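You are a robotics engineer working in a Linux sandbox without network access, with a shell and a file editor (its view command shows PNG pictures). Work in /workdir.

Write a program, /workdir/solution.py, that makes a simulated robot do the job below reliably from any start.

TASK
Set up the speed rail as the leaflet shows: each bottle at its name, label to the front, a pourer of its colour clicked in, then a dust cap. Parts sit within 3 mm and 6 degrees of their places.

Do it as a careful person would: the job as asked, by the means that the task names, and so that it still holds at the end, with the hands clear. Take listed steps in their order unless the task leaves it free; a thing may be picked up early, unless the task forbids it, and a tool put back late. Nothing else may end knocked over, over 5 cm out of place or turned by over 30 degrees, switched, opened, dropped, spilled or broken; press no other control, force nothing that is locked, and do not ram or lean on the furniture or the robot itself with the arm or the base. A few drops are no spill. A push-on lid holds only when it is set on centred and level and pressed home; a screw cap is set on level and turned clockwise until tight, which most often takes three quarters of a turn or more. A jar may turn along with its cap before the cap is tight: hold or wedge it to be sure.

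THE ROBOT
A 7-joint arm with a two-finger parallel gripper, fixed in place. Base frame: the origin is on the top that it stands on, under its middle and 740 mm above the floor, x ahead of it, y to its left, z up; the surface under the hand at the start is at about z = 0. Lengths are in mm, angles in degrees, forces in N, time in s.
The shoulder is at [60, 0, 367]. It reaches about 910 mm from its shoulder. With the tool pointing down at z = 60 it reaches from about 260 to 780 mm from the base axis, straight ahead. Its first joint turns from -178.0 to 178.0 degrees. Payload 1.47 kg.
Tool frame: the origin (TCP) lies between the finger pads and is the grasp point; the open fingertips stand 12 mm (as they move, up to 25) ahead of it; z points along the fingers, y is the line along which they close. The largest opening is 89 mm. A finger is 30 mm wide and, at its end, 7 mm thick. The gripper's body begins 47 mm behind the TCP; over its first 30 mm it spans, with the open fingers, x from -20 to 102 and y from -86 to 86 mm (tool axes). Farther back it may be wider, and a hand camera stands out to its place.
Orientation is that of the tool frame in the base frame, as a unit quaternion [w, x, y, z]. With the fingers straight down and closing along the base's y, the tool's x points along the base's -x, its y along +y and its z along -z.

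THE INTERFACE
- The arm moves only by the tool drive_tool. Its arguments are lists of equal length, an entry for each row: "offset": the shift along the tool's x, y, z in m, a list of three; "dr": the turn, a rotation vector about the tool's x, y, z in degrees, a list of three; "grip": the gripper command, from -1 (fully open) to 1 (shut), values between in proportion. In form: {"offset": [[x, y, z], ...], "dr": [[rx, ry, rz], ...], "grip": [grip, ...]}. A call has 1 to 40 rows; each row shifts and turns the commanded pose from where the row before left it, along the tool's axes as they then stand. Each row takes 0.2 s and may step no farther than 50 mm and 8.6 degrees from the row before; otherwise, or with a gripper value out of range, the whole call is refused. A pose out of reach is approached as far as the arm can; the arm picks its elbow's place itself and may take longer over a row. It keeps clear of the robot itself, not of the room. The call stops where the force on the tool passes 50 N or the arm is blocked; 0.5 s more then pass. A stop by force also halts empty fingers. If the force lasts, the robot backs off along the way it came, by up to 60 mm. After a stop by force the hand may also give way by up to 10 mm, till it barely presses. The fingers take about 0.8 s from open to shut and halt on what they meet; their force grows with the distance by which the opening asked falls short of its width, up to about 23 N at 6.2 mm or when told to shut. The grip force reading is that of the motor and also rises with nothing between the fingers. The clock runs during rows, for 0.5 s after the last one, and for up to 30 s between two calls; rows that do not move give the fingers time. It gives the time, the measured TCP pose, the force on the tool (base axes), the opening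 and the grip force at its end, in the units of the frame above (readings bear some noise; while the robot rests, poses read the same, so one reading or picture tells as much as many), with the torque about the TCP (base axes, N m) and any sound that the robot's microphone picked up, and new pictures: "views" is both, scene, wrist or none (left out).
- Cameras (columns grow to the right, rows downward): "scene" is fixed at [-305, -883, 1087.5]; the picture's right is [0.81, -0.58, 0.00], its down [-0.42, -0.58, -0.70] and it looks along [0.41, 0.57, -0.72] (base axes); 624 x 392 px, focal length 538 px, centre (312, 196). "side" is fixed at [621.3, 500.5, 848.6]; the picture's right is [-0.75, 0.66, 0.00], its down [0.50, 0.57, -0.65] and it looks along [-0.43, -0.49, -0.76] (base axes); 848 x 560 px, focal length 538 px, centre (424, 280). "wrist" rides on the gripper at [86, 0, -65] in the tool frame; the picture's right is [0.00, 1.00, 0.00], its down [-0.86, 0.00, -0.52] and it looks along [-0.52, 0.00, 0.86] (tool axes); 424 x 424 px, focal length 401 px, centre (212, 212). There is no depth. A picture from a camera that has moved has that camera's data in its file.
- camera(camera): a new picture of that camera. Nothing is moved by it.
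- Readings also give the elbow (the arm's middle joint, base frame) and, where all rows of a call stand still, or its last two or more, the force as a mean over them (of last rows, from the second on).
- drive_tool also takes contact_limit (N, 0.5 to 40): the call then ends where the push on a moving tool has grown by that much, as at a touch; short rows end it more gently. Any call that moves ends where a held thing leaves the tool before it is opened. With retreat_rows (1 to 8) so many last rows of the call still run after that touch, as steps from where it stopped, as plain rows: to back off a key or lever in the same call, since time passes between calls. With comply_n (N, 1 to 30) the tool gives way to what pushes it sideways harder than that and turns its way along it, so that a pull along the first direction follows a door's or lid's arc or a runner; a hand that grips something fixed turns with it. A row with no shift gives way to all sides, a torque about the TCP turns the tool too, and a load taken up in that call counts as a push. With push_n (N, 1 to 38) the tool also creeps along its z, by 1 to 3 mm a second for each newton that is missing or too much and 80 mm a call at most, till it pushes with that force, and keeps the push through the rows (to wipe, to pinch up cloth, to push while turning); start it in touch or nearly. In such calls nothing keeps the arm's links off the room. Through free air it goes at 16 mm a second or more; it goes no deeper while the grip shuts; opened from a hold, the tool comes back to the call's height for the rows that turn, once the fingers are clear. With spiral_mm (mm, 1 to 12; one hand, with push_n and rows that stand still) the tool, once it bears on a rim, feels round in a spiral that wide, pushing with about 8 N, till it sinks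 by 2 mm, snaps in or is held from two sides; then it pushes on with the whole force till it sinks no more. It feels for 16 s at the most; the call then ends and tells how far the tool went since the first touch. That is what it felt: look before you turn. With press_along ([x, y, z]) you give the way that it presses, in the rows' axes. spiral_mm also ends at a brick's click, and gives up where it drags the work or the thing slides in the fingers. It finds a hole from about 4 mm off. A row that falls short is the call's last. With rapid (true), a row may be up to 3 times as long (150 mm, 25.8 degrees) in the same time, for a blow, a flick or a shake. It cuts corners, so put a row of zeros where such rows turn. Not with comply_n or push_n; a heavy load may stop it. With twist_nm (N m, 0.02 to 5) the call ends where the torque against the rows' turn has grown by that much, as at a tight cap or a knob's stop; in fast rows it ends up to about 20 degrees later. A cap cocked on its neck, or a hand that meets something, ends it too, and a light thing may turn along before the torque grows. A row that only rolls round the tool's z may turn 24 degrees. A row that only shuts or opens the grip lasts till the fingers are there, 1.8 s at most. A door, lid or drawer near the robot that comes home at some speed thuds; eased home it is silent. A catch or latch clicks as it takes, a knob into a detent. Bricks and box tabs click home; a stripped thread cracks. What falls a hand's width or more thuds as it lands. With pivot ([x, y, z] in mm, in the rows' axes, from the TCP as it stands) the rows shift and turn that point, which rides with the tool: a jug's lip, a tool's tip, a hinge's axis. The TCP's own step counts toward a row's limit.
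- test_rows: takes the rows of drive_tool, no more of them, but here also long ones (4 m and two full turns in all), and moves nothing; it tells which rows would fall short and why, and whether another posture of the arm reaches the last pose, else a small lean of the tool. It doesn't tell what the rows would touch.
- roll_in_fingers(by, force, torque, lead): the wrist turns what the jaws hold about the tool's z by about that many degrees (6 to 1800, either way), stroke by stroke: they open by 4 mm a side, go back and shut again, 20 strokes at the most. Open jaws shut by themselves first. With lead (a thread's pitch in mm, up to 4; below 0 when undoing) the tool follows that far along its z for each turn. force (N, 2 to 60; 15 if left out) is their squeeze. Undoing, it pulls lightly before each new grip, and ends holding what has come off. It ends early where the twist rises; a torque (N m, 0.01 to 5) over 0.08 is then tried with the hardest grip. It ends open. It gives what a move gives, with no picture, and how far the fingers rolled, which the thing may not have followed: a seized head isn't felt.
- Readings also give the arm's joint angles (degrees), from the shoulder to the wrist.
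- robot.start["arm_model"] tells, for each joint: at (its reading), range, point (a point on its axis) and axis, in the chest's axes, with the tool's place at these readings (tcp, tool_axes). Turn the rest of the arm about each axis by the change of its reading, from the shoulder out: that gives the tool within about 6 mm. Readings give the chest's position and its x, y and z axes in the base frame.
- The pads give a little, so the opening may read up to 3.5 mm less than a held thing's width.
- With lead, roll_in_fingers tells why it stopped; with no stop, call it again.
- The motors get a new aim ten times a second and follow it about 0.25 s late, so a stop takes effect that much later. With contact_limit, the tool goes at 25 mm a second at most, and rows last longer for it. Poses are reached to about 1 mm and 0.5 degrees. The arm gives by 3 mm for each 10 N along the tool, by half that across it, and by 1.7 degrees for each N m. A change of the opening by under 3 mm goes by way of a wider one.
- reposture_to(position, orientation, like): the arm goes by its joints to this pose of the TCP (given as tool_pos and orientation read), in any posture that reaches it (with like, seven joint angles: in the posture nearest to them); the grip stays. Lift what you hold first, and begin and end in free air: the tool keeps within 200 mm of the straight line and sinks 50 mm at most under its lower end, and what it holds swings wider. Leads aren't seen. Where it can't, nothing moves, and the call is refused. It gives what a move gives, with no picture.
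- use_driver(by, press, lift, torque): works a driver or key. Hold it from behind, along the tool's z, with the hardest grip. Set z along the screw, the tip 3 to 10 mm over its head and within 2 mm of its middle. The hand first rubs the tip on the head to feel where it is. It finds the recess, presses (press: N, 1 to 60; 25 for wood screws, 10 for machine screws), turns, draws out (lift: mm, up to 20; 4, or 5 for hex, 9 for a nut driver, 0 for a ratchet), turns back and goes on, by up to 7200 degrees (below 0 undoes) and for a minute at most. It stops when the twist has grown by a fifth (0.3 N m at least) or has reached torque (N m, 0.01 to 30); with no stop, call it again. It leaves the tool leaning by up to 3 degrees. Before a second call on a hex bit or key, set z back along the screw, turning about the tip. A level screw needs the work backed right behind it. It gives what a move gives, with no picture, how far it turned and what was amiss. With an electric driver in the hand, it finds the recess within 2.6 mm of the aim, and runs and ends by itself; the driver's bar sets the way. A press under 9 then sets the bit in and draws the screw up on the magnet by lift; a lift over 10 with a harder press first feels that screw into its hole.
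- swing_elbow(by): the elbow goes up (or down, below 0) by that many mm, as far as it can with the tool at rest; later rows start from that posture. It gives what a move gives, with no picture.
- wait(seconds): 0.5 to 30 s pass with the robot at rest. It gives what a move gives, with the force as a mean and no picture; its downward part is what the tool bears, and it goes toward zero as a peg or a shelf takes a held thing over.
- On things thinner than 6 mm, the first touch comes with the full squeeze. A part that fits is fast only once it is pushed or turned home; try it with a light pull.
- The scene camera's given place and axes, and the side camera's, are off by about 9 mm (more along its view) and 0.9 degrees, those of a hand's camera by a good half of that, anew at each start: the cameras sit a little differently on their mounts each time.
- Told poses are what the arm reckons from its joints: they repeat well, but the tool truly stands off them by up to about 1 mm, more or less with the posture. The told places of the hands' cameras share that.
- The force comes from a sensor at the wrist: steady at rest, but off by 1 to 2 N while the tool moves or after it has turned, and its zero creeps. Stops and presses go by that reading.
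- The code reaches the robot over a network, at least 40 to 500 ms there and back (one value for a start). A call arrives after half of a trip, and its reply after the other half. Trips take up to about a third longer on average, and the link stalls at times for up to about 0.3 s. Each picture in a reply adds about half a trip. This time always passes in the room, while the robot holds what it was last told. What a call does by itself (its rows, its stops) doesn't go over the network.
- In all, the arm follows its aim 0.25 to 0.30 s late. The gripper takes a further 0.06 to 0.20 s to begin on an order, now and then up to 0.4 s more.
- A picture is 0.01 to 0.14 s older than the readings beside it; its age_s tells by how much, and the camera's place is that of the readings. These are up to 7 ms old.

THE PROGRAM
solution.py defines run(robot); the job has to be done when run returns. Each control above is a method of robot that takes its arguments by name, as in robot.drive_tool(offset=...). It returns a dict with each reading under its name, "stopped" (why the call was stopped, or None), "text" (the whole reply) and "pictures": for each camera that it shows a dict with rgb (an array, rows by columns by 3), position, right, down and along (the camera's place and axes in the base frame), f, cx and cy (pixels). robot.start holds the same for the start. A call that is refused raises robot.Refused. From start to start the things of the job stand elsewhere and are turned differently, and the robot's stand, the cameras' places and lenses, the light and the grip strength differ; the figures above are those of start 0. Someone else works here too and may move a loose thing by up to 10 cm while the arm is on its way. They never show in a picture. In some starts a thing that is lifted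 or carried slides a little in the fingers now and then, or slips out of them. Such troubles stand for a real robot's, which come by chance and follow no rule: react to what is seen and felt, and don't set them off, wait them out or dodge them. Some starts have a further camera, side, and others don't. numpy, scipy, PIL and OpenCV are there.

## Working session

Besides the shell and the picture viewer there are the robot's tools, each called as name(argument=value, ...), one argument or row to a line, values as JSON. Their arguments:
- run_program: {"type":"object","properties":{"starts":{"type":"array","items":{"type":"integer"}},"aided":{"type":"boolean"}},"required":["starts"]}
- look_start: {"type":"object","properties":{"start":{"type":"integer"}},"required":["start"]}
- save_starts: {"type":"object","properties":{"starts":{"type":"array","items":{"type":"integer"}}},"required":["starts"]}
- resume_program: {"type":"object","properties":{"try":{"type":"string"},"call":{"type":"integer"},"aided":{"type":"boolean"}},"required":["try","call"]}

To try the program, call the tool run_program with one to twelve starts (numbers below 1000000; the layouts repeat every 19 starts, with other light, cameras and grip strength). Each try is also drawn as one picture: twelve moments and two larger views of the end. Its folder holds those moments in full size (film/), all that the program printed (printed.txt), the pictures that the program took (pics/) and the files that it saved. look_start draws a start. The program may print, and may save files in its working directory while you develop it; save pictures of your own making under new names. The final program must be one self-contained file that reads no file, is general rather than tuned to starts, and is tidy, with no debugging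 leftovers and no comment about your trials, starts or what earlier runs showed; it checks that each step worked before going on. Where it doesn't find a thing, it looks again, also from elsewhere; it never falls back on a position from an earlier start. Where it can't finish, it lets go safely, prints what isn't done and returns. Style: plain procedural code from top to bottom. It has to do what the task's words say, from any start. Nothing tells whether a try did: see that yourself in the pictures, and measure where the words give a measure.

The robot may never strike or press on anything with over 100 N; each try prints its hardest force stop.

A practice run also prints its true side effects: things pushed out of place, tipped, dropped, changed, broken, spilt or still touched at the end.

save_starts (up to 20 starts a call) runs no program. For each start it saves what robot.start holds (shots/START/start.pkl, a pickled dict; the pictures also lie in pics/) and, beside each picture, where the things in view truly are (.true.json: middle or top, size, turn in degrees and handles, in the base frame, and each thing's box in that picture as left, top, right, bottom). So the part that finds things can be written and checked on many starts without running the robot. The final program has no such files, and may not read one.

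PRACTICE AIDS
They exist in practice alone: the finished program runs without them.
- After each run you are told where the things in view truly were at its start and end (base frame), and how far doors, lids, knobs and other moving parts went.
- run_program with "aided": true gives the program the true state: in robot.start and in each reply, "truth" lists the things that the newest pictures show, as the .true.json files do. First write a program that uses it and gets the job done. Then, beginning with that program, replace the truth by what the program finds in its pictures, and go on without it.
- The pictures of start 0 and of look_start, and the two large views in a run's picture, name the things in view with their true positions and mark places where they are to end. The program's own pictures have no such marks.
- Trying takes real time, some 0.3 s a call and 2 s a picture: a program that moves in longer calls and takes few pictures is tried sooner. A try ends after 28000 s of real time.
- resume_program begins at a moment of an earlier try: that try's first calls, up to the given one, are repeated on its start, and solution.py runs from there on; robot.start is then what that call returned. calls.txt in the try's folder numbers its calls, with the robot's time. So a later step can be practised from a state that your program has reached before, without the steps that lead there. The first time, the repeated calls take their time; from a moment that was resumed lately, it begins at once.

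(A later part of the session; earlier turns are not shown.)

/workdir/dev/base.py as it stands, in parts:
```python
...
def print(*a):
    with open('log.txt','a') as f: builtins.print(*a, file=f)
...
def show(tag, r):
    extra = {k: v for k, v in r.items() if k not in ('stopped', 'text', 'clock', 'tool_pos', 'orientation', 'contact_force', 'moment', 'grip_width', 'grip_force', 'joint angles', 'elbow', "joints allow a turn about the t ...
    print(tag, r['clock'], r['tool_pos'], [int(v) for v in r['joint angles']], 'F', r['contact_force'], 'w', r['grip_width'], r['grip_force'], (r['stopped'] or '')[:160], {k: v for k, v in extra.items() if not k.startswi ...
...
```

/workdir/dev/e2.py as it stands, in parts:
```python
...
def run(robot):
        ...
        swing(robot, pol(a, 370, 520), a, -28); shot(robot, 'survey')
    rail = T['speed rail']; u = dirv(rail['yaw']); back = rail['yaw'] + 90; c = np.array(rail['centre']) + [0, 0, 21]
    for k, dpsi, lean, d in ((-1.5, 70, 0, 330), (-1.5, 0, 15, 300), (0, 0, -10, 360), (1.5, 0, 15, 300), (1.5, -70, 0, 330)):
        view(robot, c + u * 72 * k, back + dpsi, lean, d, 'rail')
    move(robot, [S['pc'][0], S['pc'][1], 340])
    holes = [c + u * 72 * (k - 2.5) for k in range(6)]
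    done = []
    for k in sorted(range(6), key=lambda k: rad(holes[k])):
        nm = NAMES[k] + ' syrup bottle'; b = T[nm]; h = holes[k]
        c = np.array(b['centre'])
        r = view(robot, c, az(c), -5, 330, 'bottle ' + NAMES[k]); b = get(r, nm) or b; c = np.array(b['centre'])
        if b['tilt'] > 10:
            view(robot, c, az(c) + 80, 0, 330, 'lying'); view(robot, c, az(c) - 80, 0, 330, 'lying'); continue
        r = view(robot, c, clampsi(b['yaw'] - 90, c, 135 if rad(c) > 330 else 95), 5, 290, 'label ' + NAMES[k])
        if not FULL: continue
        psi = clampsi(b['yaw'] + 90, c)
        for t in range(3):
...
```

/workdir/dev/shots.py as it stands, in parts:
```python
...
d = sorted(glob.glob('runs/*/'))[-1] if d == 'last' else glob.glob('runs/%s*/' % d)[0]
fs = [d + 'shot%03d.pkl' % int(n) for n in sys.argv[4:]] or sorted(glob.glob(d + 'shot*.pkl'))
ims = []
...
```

```bash
cd /workdir
cat > dev/vis.py <<'E'
import numpy as np, cv2, pickle, glob
from scipy.spatial.transform import Rotation as Rot
from scipy.optimize import least_squares
from scipy import ndimage as ndi
RUNS = sorted(glob.glob('/workdir/runs/00[89]_*/'))
def load(d, pref=None):
    out = []
    for f in sorted(glob.glob(d + 'shot*.pkl')):
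        s = pickle.load(open(f, 'rb')); s['n'] = int(f[-7:-4])
        if pref is None or s['tag'].startswith(pref): out.append(s)
    return out
def mkview(s):
    c = s['pic']
    A = Rot.from_matrix(np.array([c['right'], c['down'], c['along']]).T).as_matrix()
    return dict(rgb=c['rgb'].astype(np.float32), told=(np.array(c['position'], float), A), f=c['f'], c=np.array([c['cx'] - .5, c['cy'] - .5]), s=s)
def cam(v, m):
    p, A = v['told']
    return p + A @ m[:3], A @ Rot.from_rotvec(m[3:6], degrees=True).as_matrix()
def proj(v, X, m):
    p, A = cam(v, m); Y = (X - p) @ A
    xy = Y[..., :2] / np.maximum(Y[..., 2:], 1)
    if len(m) > 6: xy = xy * (1 + m[6] / 100 + m[7] / 100 * (xy ** 2).sum(-1, keepdims=True))
    return v['c'] + v['f'] * xy
def dirv(a):
    a = np.radians(a); return np.stack([np.cos(a), np.sin(a), np.zeros_like(a)], -1)
def sample(im, uv):
    sh = uv.shape[:-1]; q = uv.reshape(-1, sh[-1], 2).astype(np.float32)
    return cv2.remap(im, q[..., 0], q[..., 1], cv2.INTER_LINEAR).reshape(sh + im.shape[2:])
def edges(v, uv, n, w):
    t = np.arange(-w - 1, w + 1.01, .5)
    tang = n[:, ::-1] * [1, -1]
    P = uv[:, None] + t[:, None] * n[:, None]
    prof = sum(sample(v['rgb'], P + k * tang[:, None]) for k in (-1, 0, 1)) / 3
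    g = np.linalg.norm(ndi.gaussian_filter1d(prof, 1.4, axis=1, order=1, mode='nearest'), axis=2) * 2
    k = np.argmax((g * np.exp(-.5 * (t / w) ** 2))[:, 2:-2], 1) + 2; i = np.arange(len(k))
    for _ in range(2): k = np.clip(k + (g[i, k + 1] > g[i, k]) - (g[i, k - 1] > g[i, k]), 1, len(t) - 2)
    a, b, c = g[i, k - 1], g[i, k], g[i, k + 1]
    d = t[k] + .25 * (a - c) / np.minimum(a - 2 * b + c, -1e-6)
    ok = (b >= a) & (b >= c) & (uv.min(1) > w + 3) & (uv.max(1) < 420 - w)
    return np.where(ok, d, 0), b * ok
def tr(s, name): return [x for x in s['truth'] if name in x['name']]
E
cat > dev/c1.py <<'E'
from vis import *
def ring(rail, r, th):
    C = np.array([rail[0], rail[1], 42]) + dirv(rail[2]) * 72 * (np.arange(6)[:, None] - 2.5)
    return (C[:, None] + r * dirv(th)).reshape(-1, 3)
th = np.arange(0, 360, 7.5); M = {}
for d in RUNS:
    sh = load(d, 'rail'); V = [mkview(s) for s in sh]
    t = tr(sh[0], 'rail')[0]
    s = sh[0]; told = s['R'].T @ (V[0]['told'][0] - s['p'])
    x = np.r_[np.zeros(6), t['centre'][:2], t['yaw'], 28.]
    for w in (12, 8, 5, 3, 2, 2):
        obs = []
        for v in V:
            X = ring(x[6:9], x[9], th); uv = proj(v, X, x[:6]); tg = proj(v, ring(x[6:9], x[9], th + 1), x[:6]) - uv
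            n = tg[:, ::-1] * [1, -1]; n /= np.linalg.norm(n, axis=1)[:, None]
            e, g = edges(v, uv, n, w)
            to = cam(v, x[:6])[0] - X; near = (np.tile(dirv(th), (6, 1)) * to).sum(1) / to[:, 2]
            wt = np.minimum(g / 12, 1) * (g > 3) * (near > (-9 if w > 4 else -0.1))
            obs.append((uv + e[:, None] * n, n, wt, near, e, g))
        def res(x): return np.concatenate([((proj(v, ring(x[6:9], x[9], th), x[:6]) - o[0]) * o[1]).sum(1) * o[2] for v, o in zip(V, obs)] + [x[:3] / 4, x[3:6] / .4])
        r = least_squares(res, x, loss='cauchy', f_scale=w / 5); x = r.x
    print(d[-9:], told.round(1), x[:6].round(2), (x[6:9] - [*t['centre'][:2], t['yaw']]).round(1), x[9].round(2), 'res', np.median(np.abs(r.fun[r.fun != 0])).round(2), (r.fun != 0).sum())
    M[d] = x
pickle.dump(M, open('/workdir/tmp/M.pkl', 'wb'))
ims = []
for v in V[1:4:1]:
    im = cv2.resize(v['rgb'][..., ::-1], None, fx=4, fy=4, interpolation=cv2.INTER_CUBIC)
    for u in proj(v, ring(x[6:9], x[9], th[::2]), x[:6]): cv2.circle(im, tuple(np.round(u * 4 + 1.5).astype(int)), 1, (0, 0, 255), -1)
    ims.append(im[650:1050, 500:1100])
cv2.imwrite('/workdir/tmp/m.png', np.hstack(ims))
E
cd dev; time python3 c1.py
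```

```text
8_start0/ [ 86.6  -1.1 -65.3] [-3.55 -2.03 -4.03 -0.18 -0.34 -0.23] [-0.1  0.6  0.2] 27.51 res 0.16 593
_start11/ [ 83.7   0.3 -59.7] [  1.93   0.31 -18.06   0.02   0.39   0.52] [1.9 1.2 0.1] 27.45 res 0.13 615
8_start2/ [ 86.6   0.6 -65.1] [-6.79 -6.37 -4.18  0.36  0.44  0.62] [ 1.5  1.5 -0.5] 27.42 res 0.2 606
8_start8/ [ 87.4  -0.2 -65.3] [-0.9   0.15 -4.02  0.22 -0.14  0.19] [ 0.4  0.8 -0.2] 27.4 res 0.12 610
_start12/ [ 86.   -1.1 -65.1] [ 3.25 -3.01  4.17  0.07  0.49  0.28] [-0.9 -0.2  0.2] 27.44 res 0.14 604
_start13/ [ 85.3  -0.3 -66. ] [ 2.3   2.47 -4.68 -0.28  0.26 -0.68] [ 0.2 -0.9 -0.1] 27.3 res 0.15 505
_start14/ [ 86.5  -1.2 -65.4] [ 1.87 -2.24 -0.62 -0.25 -0.09  0.06] [-1.7 -0.3 -0.6] 27.59 res 0.12 605
_start16/ [ 86.5   1.6 -65.2] [ 5.39 -2.    0.53 -0.03 -0.23 -0.1 ] [ 1.3 -0.1 -0.3] 27.45 res 0.14 470
_start17/ [ 86.5  -0.5 -65.5] [ 2.14  0.71  6.01  0.43 -0.24  0.5 ] [-1.1  0.1 -0.3] 27.57 res 0.12 596
9_start4/ [ 86.8  -0.5 -65.3] [-2.31  3.1   0.7  -0.42  0.37  0.1 ] [-0.8  1.3  0.3] 27.55 res 0.14 608
9_start6/ [ 86.    1.9 -65.8] [-2.03 -0.96  0.21  0.17  0.2   0.05] [1.1 0.2 0.2] 27.51 res 0.17 607[ WARN:0@2.425] global loadsave.cpp:1063 imwrite_ Unsupported depth image for selected encoder is fallbacked to CV_8U.

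real	0m2.649s
user	0m4.096s
sys	0m0.433s
```

View /workdir/tmp/m.png

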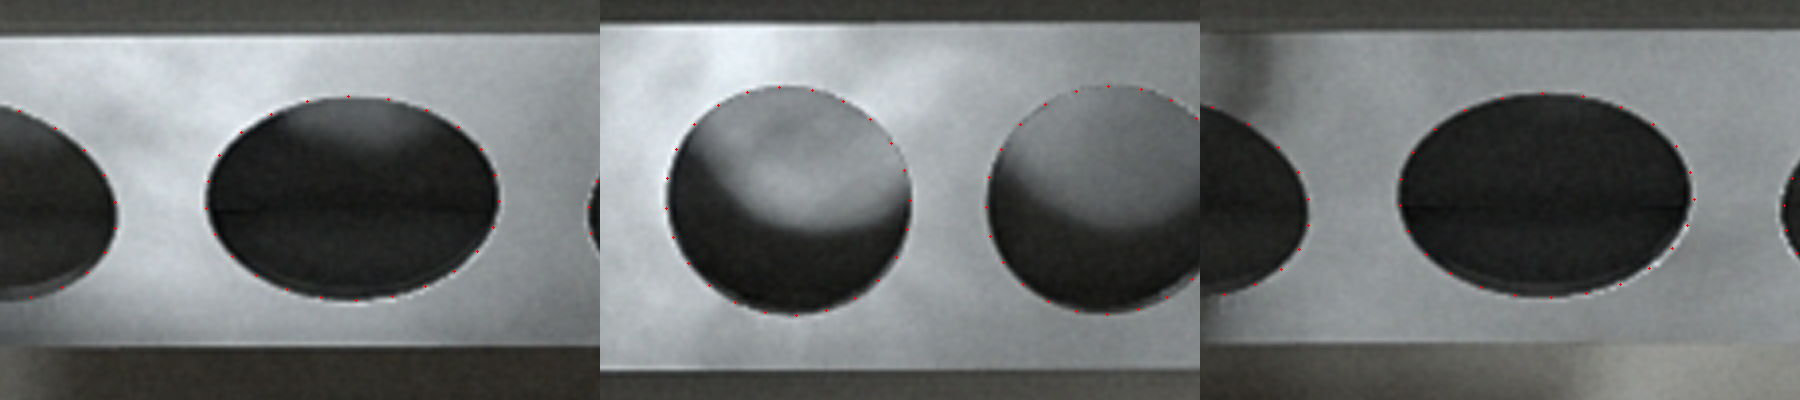

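```bash
cd /workdir/dev; cat > c2.py <<'E'
from vis import *
M = pickle.load(open('/workdir/tmp/M.pkl', 'rb'))
ims=[]
for d in RUNS:
    sh = load(d); m = M[d][:6]
    T = np.array([s['R'].T @ (s['pic']['position'] - s['p']) for s in sh])
    st = pickle.load(open('/workdir/shots/%s/start.pkl' % d.split('start')[1][:-1], 'rb'))
    w,x,y,z = st['orientation']; R0 = Rot.from_quat([x,y,z,w]).as_matrix()
    V = [mkview(s) for s in sh[:13]]
    im = np.max([v['rgb'].mean(2) / np.percentile(v['rgb'], 80) for v in V], 0)
    v = V[10]; s = v['s']; p, A = cam(v, m); pt = np.median(T,0) + s['R'].T @ v['told'][1] @ m[:3]; At = s['R'].T @ A
    # rectify onto the tool plane x=15 (y,z)
    yy, zz = np.meshgrid(np.arange(-64, 64, .125), np.arange(-15, 25, .125))
    Y = (np.stack([np.full_like(yy, 15), yy, zz], -1) - pt) @ At
    uv = v['c'] + v['f'] * Y[..., :2] / Y[..., 2:]
    r = sample(np.median([v['rgb'] for v in V],0).astype(np.float32), uv)
    print(d[-9:], np.median(T,0).round(1), T.std(0).round(2), (R0.T @ (st['pictures']['wrist']['position'] - st['tool_pos'])).round(1), 'true', pt.round(1))
    r = (255*(r/255)**.6); r[::40] = r[::40]*.5+[120,0,0]; r[:, 32::40] = r[:, 32::40]*.5+[120,0,0]
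    ims.append(np.hstack([r[:, :220], r[:, -220:]])[..., ::-1])
ims.append(ims[0]*0)
cv2.imwrite('/workdir/tmp/m.png', np.vstack([np.hstack(ims[k:k+4]) for k in (0,4,8)]).astype(np.uint8))
E
python3 c2.py
```

```text
8_start0/ [ 85.6  -0.6 -65.1] [0.73 0.72 0.29] [ 87.1   0.5 -65.3] true [ 89.4  -4.2 -67.5]
_start11/ [ 82.9  -0.7 -59.4] [0.67 0.95 0.34] [ 81.9   0.7 -59.1] true [ 91.9   1.3 -75.1]
8_start2/ [ 86.5  -0.5 -65.1] [0.44 0.58 0.35] [ 85.7   0.7 -65.2] true [ 94.1  -7.3 -65.4]
8_start8/ [ 86.1  -0.7 -65.1] [0.58 0.54 0.33] [ 86.4   1.1 -65. ] true [ 88.   -1.6 -68.6]
_start12/ [ 85.4   0.5 -65.2] [0.76 0.7  0.37] [ 87.3  -0.8 -65.4] true [ 85.8   3.7 -60. ]
_start13/ [ 85.9   0.6 -65.3] [0.76 0.74 0.33] [ 86.5  -1.  -65.2] true [ 86.2   3.  -70.6]
_start14/ [ 85.5  -0.2 -65.1] [0.56 0.65 0.34] [ 87.2   0.2 -65.2] true [ 87.8   1.6 -64.4]
_start16/ [ 87.   -0.  -65.4] [0.67 0.75 0.35] [ 85.4   0.1 -65.2] true [ 88.4   5.4 -63.9]
_start17/ [ 85.7  -0.6 -65.1] [0.63 0.66 0.35] [ 87.3   0.9 -65.2] true [ 82.    1.6 -60.3]
9_start4/ [ 85.9  -0.7 -65.2] [0.71 0.6  0.3 ] [ 86.9   1.1 -65.2] true [ 82.8  -3.  -66.2]
9_start6/ [ 86.8   0.3 -65.4] [0.6  0.91 0.33] [ 85.    0.  -65.3] true [ 87.6  -1.7 -64.7]
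```

View /workdir/tmp/m.png

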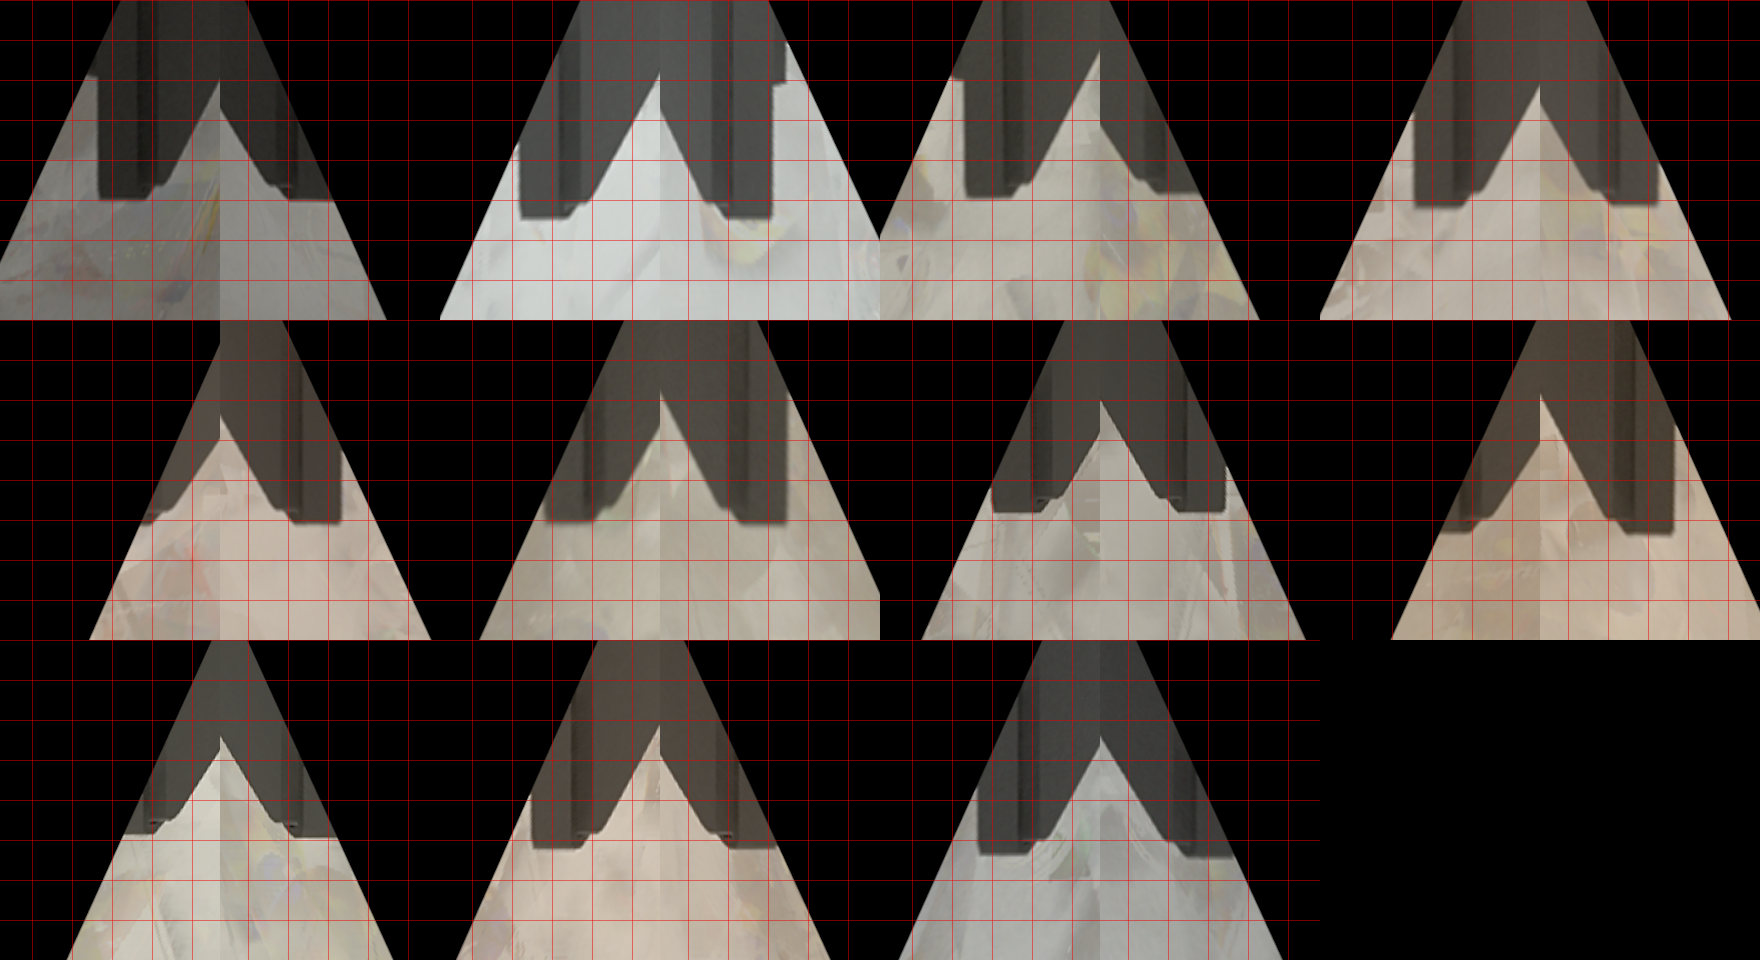

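```bash
cd /workdir/dev; python3 - <<'E'
s=open('vis.py').read()
s=s.replace("told=(np.array(c['position'], float), A)","told=(s['p'] + A @ np.array([0, -40.0, -100.1]), A)")
open('vis.py','w').write(s)
E
python3 c1.py 2>/dev/null | cut -c1-10,30-; cat > c2.py <<'E'
from vis import *
M = pickle.load(open('/workdir/tmp/M.pkl', 'rb'))
for d in RUNS:
    sh = load(d); m = M[d][:6]
    V = [mkview(s) for s in sh]
    Q = Rot.from_matrix([v['s']['R'].T @ v['told'][1] for v in V]); A0 = Q.mean(); dev = (A0.inv() * Q).as_rotvec(degrees=True)
    pt = A0.apply(np.array([0, -40.0, -100.1]) + m[:3]); At = (A0 * Rot.from_rotvec(m[3:], degrees=True)).as_matrix()
    v = dict(V[0]); v['rgb'] = np.median([v['rgb'] for v in V[:13]],0).astype(np.float32)
    def P(X): Y = (np.array(X, float) - pt) @ At; return v['c'] + v['f'] * Y[..., :2] / Y[..., 2:]
    out = []
    for X, dn, dt in (([15, 47.5, 10], [0,0,1], [0,1,0]), ([0, 44.4, 9], [0,-1,0], [1,0,0]), ([-15, 44.4, -3], [0,-1,0], [0,0,1])):
        for sg in (-1, 1):
            f = np.array([1, sg, 1]); X0 = np.array([(np.array(X) + k * np.array(dt)) * f for k in (-1, 0, 1)]); uv = P(X0); tg = P(X0 + dt) - uv; n = tg[:, ::-1] * [1,-1]; n /= np.linalg.norm(n, axis=1)[:, None]
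            sc = ((P(X0 + dn * f) - uv) * n).sum(1); e, g = edges(v, uv, n, 8); out.append(np.median(e / sc))
    print(d[-9:], dev.std(0).round(2), A0.as_euler('zyx', degrees=True).round(2), pt.round(1), np.round(out, 2))
E
python3 c2.py
```

```text
8_start0/  [-3.64 -1.57 -4.45 -0.11 -0.33 -0.21] [0.6 0.  0.2] 27.46 res 0.14 597
_start11/  [  2.93   1.35 -12.3    0.17   0.28   0.55] [0.7 0.7 0.1] 27.47 res 0.15 614
8_start2/  [-6.62 -7.13 -4.14  0.24  0.41  0.52] [ 0.6  1.  -0.4] 27.42 res 0.16 607
8_start8/  [-1.13  0.02 -4.27  0.25 -0.14  0.06] [ 0.5  0.2 -0. ] 27.37 res 0.16 610
_start12/  [ 3.89 -2.64  3.5   0.18  0.4   0.35] [0.2 0.1 0.1] 27.4 res 0.13 604
_start13/  [ 2.46  3.07 -5.45 -0.18  0.28 -0.56] [ 0.   0.1 -0.2] 27.29 res 0.12 505
_start14/  [ 1.28 -2.4  -0.95 -0.26 -0.04  0.09] [-0.7 -0.3 -0.6] 27.58 res 0.1 604
_start16/  [ 5.79 -1.03  0.33  0.06 -0.27 -0.02] [-0.5 -0.4 -0.4] 27.37 res 0.1 470
_start17/  [ 1.86  0.23  5.93  0.35 -0.2   0.54] [-0.6 -0.2 -0.3] 27.57 res 0.13 596
9_start4/  [-2.    3.58  0.14 -0.32  0.37  0.17] [-0.2  0.3  0.2] 27.53 res 0.16 608
9_start6/  [-3.11  0.36 -0.47  0.33  0.37  0.09] [-0.4  0.4  0.2] 27.46 res 0.15 608
8_start0/ [0.07 0.07 0.06] [ 9.000e+01 -3.113e+01 -4.000e-02] [ 89.6  -3.7 -68. ] [0.39 0.48 1.11 0.85 0.   0.  ]
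_start11/ [0.08 0.07 0.09] [ 89.94 -31.15   0.  ] [ 91.2   2.9 -76.2] [ 0.78  0.74  0.64  1.13 -0.6   0.04]
8_start2/ [0.09 0.08 0.08] [ 8.999e+01 -3.109e+01  4.000e-02] [ 94.2  -6.6 -64.9] [ 0.31  0.   -0.52  2.35  0.    0.  ]
8_start8/ [0.08 0.06 0.06] [ 8.999e+01 -3.112e+01 -3.000e-02] [ 88.2  -1.2 -68.7] [1.01 1.11 1.15 1.04 0.   0.  ]
_start12/ [0.08 0.07 0.06] [ 8.999e+01 -3.111e+01  3.000e-02] [ 86.4   3.9 -60.7] [0.   0.76 1.17 0.96 0.   0.  ]
_start13/ [0.06 0.05 0.06] [ 9.003e+01 -3.112e+01  1.000e-02] [ 86.2   2.5 -71.3] [ 0.59  0.44  1.11  0.51 -0.07 -0.5 ]
_start14/ [0.11 0.09 0.07] [ 90.06 -31.17  -0.  ] [ 88.6   1.3 -64.5] [0.92 0.94 1.74 0.46 0.   0.  ]
_start16/ [0.1  0.09 0.07] [ 89.92 -31.16  -0.09] [ 86.7   5.6 -64.2] [0.   0.53 2.31 0.27 0.   0.  ]
_start17/ [0.08 0.07 0.07] [ 8.995e+01 -3.111e+01 -7.000e-02] [ 82.7   1.8 -60.1] [0.   0.56 1.48 0.64 0.   0.  ]
9_start4/ [0.07 0.06 0.05] [ 8.988e+01 -3.116e+01 -6.000e-02] [ 82.9  -2.2 -66.7] [ 0.95  0.88  1.34  0.84  0.04 -0.53]
9_start6/ [0.09 0.08 0.07] [ 90.01 -31.13  -0.  ] [ 85.9  -3.1 -65.6] [0.12 0.22 0.6  1.27 0.   0.  ]
```

```bash
cd /workdir/dev; cat > c3.py <<'E'
from vis import *
M = pickle.load(open('/workdir/tmp/M.pkl', 'rb'))
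ims = []
def crop(v, m, C, half, circles=(), ax=(0,0,1)):
    u = proj(v, np.array(C, float), m); sc = 480 / (2 * half)
    T = np.array([[sc, 0, 240 - sc * u[0]], [0, sc, 240 - sc * u[1]]])
    im = cv2.warpAffine(v['rgb'], T, (480, 480), flags=cv2.INTER_CUBIC); im = (255 * np.clip(im / np.percentile(v['rgb'], 98), 0, 1) ** .7).astype(np.uint8)
    for r, z, base in circles:
        for q in proj(v, base + [0, 0, z] + r * dirv(np.arange(0, 360, 10.)), m): cv2.circle(im, tuple(np.round(T @ [*q, 1]).astype(int)), 1, (255, 0, 255), -1)
    ims.append(im[::-1, ::-1, ::-1])
for d in RUNS:
    m = M[d][:6]
    if 'start0' in d or 'start16' in d:
        for s in load(d, 'bottle lemon'): crop(mkview(s), m, tr(s, 'lemon')[0]['centre'], 115)
d = RUNS[9]; m = M[d][:6]
s = load(d, 'grasp tonic')[0]; c = np.array(tr(s, 'tonic')[0]['centre']); crop(mkview(s), m, c + [0,0,25], 212, [(26, 3, c-[0,0,78]), (26, 104, c-[0,0,78]), (23, 113, c-[0,0,78]), (14, 156, c-[0,0,78])])
s = load(d, 'label tonic')[0]; crop(mkview(s), m, c, 100, [(26, 3, c-[0,0,78]), (26, 40, c-[0,0,78]), (26, 90, c-[0,0,78])])
s = load(d, 'pre red p')[0]; c = np.array(tr(s, 'red p')[0]['centre']); b = c - [0,0,33]; crop(mkview(s), m, c, 90, [(14, 20, b), (14, 32, b), (3.3, 66, b)])
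s = load(d, 'above red p')[0]; c = np.array(tr(s, 'red p')[0]['centre']); b = c - [0,0,33]; crop(mkview(s), m, c-[0,0,20], 130, [(14, 20, b), (14, 32, b), (8, 0, b)])
s = load(d, 'above cap')[2]; c = min([np.array(x['centre']) for x in tr(s, 'cap')], key=lambda c: np.linalg.norm(c - s['p'])); b = c - [0,0,20.5]; crop(mkview(s), m, c-[0,0,20], 160, [(9.5, 0, b), (9.5, 41, b)])
s = load(d, 'check')[0]; c = np.array(tr(s, s['tag'].split()[1]+' syrup')[0]['centre']); crop(mkview(s), m, c, 150)
cv2.imwrite('/workdir/tmp/m.png', np.vstack([np.hstack(ims[k:k+4]) for k in (0,4)]))
E
python3 c3.py
```

```text
(no output)
```

View /workdir/tmp/m.png

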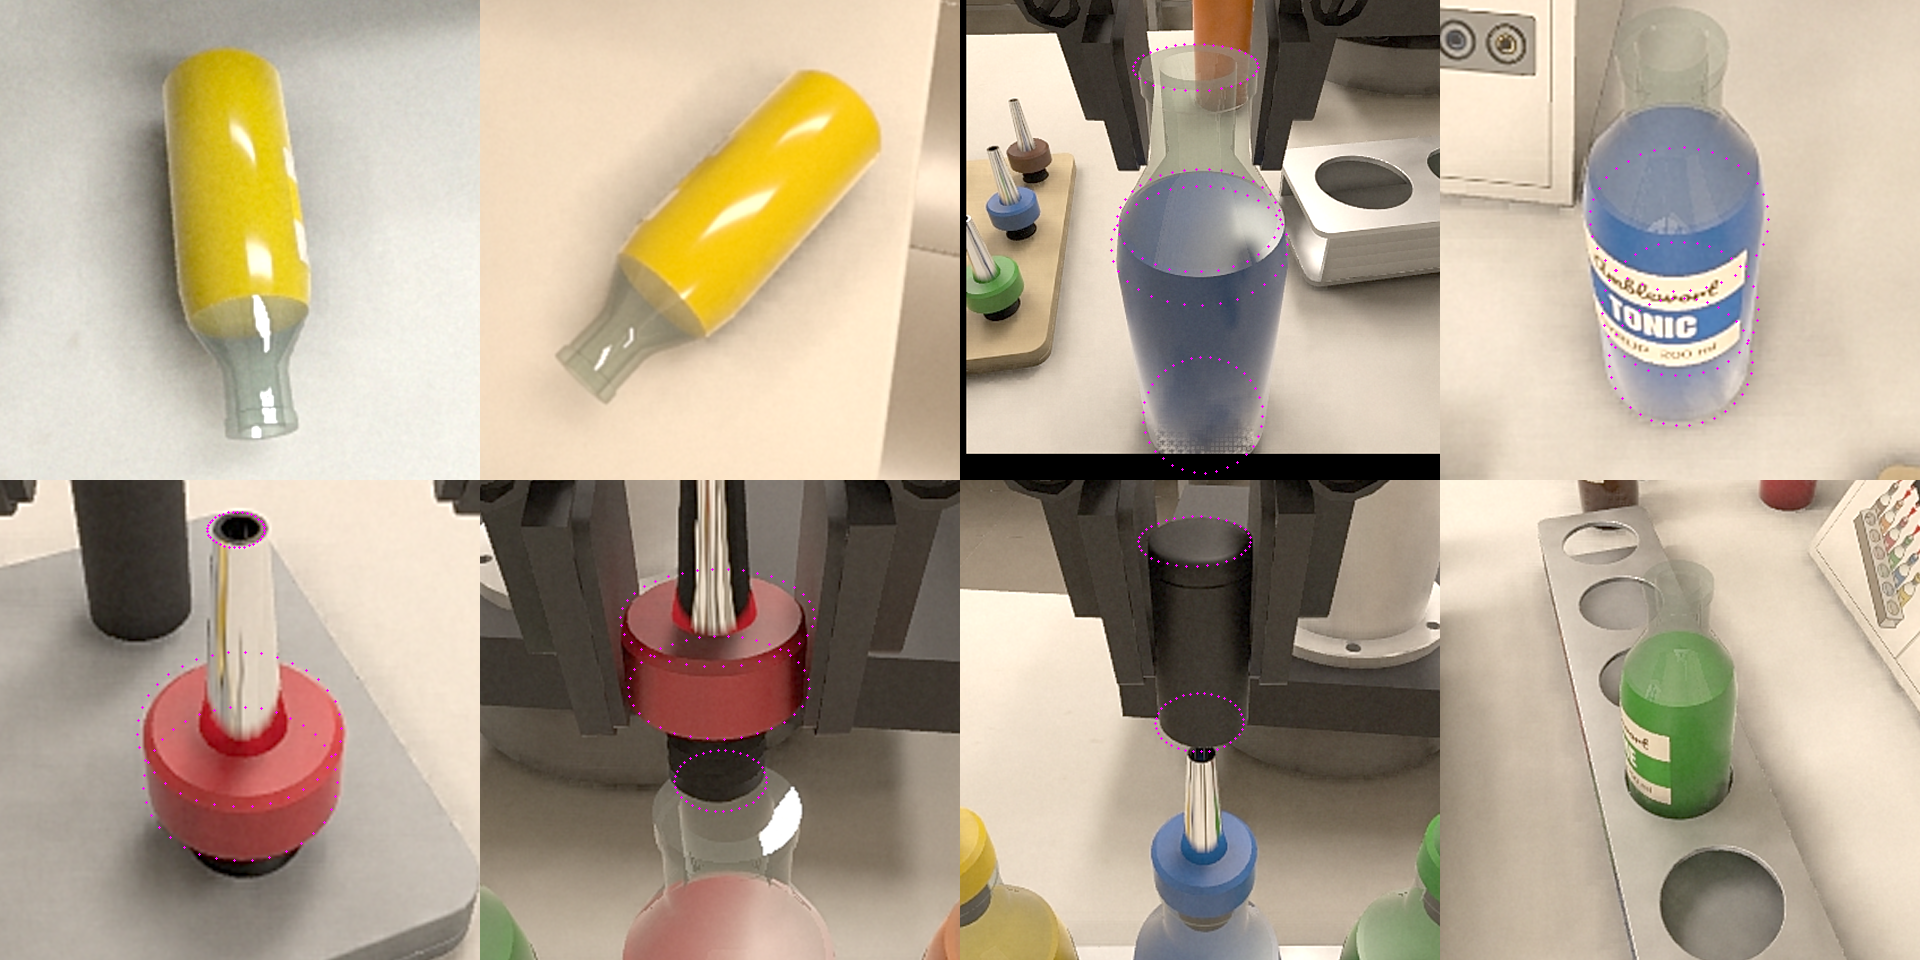

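```bash
cd /workdir/dev
cat > c4.py <<'E'
from vis import *
M = pickle.load(open('/workdir/tmp/M.pkl', 'rb'))
import collections
C = collections.defaultdict(list)
for d in RUNS:
    m = M[d][:6]; sh = load(d); g = None
    px = np.concatenate([s['pic']['rgb'][40:280:6, 40:380:6].reshape(-1, 3) for s in sh[:8]]).astype(float); l = px.sum(1)
    W = np.median(px[(l > np.percentile(l, 50)) & (l < np.percentile(l, 90))], 0); print(d[-9:], W, end=' ')
    for s in sh:
        if s['tag'].startswith(('grasp', 'above')):
            nm = s['tag'].split(' ', 1)[1]; nm = nm if 'pourer' in nm or 'cap' in nm else nm + ' syrup'
            t = sorted(tr(s, nm), key=lambda x: np.linalg.norm(x['centre'] - s['p']))
            if t and np.linalg.norm(t[0]['centre'] - s['p']) < 100:
                cur = np.r_[s['R'].T @ (t[0]['centre'] - s['p']), t[0]['yaw'] - np.degrees(np.arctan2(s['R'][0,1], -s['R'][1,1])), t[0]['tilt']]
                if s['tag'].startswith('grasp'): g = cur
                else:
                    e = cur - g; e[3] = (e[3] + 180) % 360 - 180
                    if np.abs(e).max() > 2.2: print(nm, e.round(0).tolist(), end='; ')
        if not s['tag'].startswith(('survey', 'bottle', 'look', 'pre')): continue
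        v = mkview(s); hsv = cv2.cvtColor((v['rgb'] / W).astype(np.float32), cv2.COLOR_RGB2HSV)
        for t in s['truth']:
            if t['tilt'] > 5 or 'rail' in t['name']: continue
            c = np.array(t['centre']); th = np.arange(0, 360, 30.)
            X = c + [0, 0, 34] + 19 * dirv(th) if 'bottle' in t['name'] else c + [0, 0, -2] + 10 * dirv(th) if 'pourer' in t['name'] else c + [0, 0, 15] + 5 * dirv(th)
            L = [(t['name'], X)]
            if 'bottle' in t['name']: L.append((t['name'] + ' side', c + [0, 0, -20] + 15 * dirv(th)))
            if t['name'] == 'brown pourer' and c[2] < 50: L.append(('wood', c + [0, 0, -25] + 30 * dirv(t['yaw'] + 180.) + 5 * dirv(th)))
            if t['name'] == 'red pourer' and c[2] < 50: L.append(('greytray', c + [0, 0, -25] + 30 * dirv(t['yaw'] + 180.) + 5 * dirv(th))); L.append(('yellow pourer', X + 60 * dirv(t['yaw'] + 180.))) if s['n'] < 40 else 0
            for nm, X in L:
                uv = proj(v, X, m)
                if uv.min() > 10 and uv[:, 0].max() < 414 and uv[:, 1].max() < 280 and ((X - cam(v, m)[0]) @ cam(v, m)[1])[:, 2].min() > 50:
                    q = hsv[uv[:, 1].astype(int), uv[:, 0].astype(int)]; q[:, 0] = (q[:, 0] + 60) % 360 - 60; C[nm].append(np.c_[q, q[:, 1] * q[:, 2]])
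    print()
np.set_printoptions(suppress=True, linewidth=200)
for k in sorted(C):
    q = np.percentile(np.concatenate(C[k]), [5, 20, 50, 80, 95], axis=0); print('%-16s' % k.replace(' syrup bottle', ''), 'H', q[:, 0].round(), 'S', q[:, 1].round(2), 'V', q[:, 2].round(2), 'C', q[:, 3].round(2))
E
python3 c4.py
```

```text
8_start0/ [109. 107. 100.] orange syrup [1.0, -1.0, 3.0, -2.0, -1.0]; berry syrup [1.0, -1.0, 3.0, 4.0, 0.0]; 
_start11/ [197. 203. 197.] tonic syrup [2.0, -0.0, 3.0, -4.0, 0.0]; 
8_start2/ [167. 162. 147.] 
8_start8/ [183. 170. 151.] 
_start12/ [189. 171. 150.] 
_start13/ [191. 181. 160.] 
_start14/ [168. 161. 147.] orange syrup [1.0, -0.0, 5.0, 5.0, 0.0]; cap [-0.0, -0.0, -1.0, 0.0, 3.0]; 
_start16/ [186. 161. 132.] 
_start17/ [204. 199. 179.] berry syrup [1.0, -0.0, 1.0, 3.0, 0.0]; 
9_start4/ [204. 185. 161.] 
9_start6/ [156. 157. 151.] lemon syrup [1.0, 0.0, 5.0, -4.0, 0.0]; red pourer [0.0, -0.0, -0.0, -9.0, -1.0]; orange pourer [0.0, 0.0, -0.0, -10.0, 0.0]; cap [-0.0, -0.0, 0.0, 13.0, 0.0]; cap [-0.0, -1.0, 1.0, 5.0, 0.0]; 
berry            H [-5. -1.  1.  5. 12.] S [0.09 0.2  0.35 0.43 0.5 ] V [0.51 0.55 0.6  0.67 0.84] C [0.06 0.12 0.2  0.26 0.3 ]
berry side       H [-3. -1.  0.  3.  8.] S [0.2  0.39 0.48 0.56 0.72] V [0.36 0.46 0.58 0.67 0.78] C [0.14 0.19 0.25 0.31 0.45]
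brown pourer     H [-0. 12. 16. 22. 40.] S [0.06 0.2  0.32 0.47 0.58] V [0.3  0.35 0.42 0.55 0.82] C [0.04 0.09 0.14 0.18 0.22]
cola             H [ 15.  20.  26.  42. 179.] S [0.03 0.06 0.12 0.18 0.22] V [0.35 0.39 0.45 0.54 0.82] C [0.02 0.03 0.05 0.07 0.09]
cola side        H [12. 16. 20. 26. 41.] S [0.06 0.14 0.22 0.35 0.53] V [0.22 0.27 0.35 0.42 0.61] C [0.03 0.06 0.08 0.1  0.14]
dust cap         H [ -3. 146. 220. 241. 269.] S [0.02 0.03 0.05 0.08 0.12] V [0.14 0.2  0.27 0.34 0.4 ] C [0.   0.01 0.01 0.02 0.03]
greytray         H [ 49. 206. 213. 219. 225.] S [0.05 0.07 0.08 0.1  0.31] V [0.48 0.57 0.65 0.73 0.82] C [0.03 0.04 0.05 0.07 0.3 ]
lemon            H [48. 50. 51. 53. 61.] S [0.18 0.31 0.49 0.57 0.63] V [0.59 0.67 0.74 0.8  0.89] C [0.13 0.22 0.35 0.44 0.49]
lemon side       H [43. 45. 47. 51. 53.] S [0.23 0.48 0.59 0.69 0.83] V [0.45 0.52 0.71 0.82 0.99] C [0.18 0.31 0.38 0.46 0.56]
lime             H [105. 111. 116. 122. 131.] S [0.12 0.18 0.28 0.36 0.41] V [0.47 0.5  0.55 0.62 0.67] C [0.07 0.11 0.15 0.19 0.22]
lime side        H [103. 109. 113. 117. 126.] S [0.2  0.3  0.37 0.45 0.56] V [0.33 0.37 0.47 0.56 0.69] C [0.11 0.14 0.17 0.21 0.25]
orange pourer    H [16. 20. 22. 25. 55.] S [0.03 0.53 0.71 0.83 0.87] V [0.62 0.74 0.86 0.98 1.04] C [0.02 0.46 0.61 0.71 0.82]
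orange           H [19. 20. 22. 23. 24.] S [0.19 0.36 0.5  0.58 0.62] V [0.6  0.67 0.73 0.8  0.9 ] C [0.14 0.25 0.35 0.43 0.48]
orange side      H [18. 20. 21. 23. 25.] S [0.33 0.56 0.64 0.73 0.83] V [0.45 0.52 0.6  0.77 0.91] C [0.24 0.33 0.4  0.47 0.56]
red pourer       H [ -6.  -4.  -3.  -2. 208.] S [0.03 0.47 0.64 0.74 0.81] V [0.54 0.63 0.74 0.85 0.94] C [0.02 0.35 0.46 0.55 0.61]
tonic            H [212. 218. 220. 222. 226.] S [0.11 0.19 0.33 0.43 0.49] V [0.49 0.52 0.57 0.64 0.83] C [0.07 0.13 0.19 0.24 0.28]
tonic side       H [216. 219. 221. 222. 224.] S [0.21 0.35 0.43 0.51 0.62] V [0.35 0.43 0.55 0.64 0.77] C [0.12 0.16 0.22 0.28 0.37]
wood             H [ 36.  38.  40.  41. 221.] S [0.23 0.26 0.27 0.3  0.33] V [0.64 0.71 0.78 0.84 0.91] C [0.15 0.2  0.21 0.23 0.26]
yellow pourer    H [45. 47. 49. 50. 51.] S [0.12 0.55 0.74 0.84 0.9 ] V [0.59 0.78 0.9  1.02 1.08] C [0.08 0.49 0.66 0.78 0.85]
```

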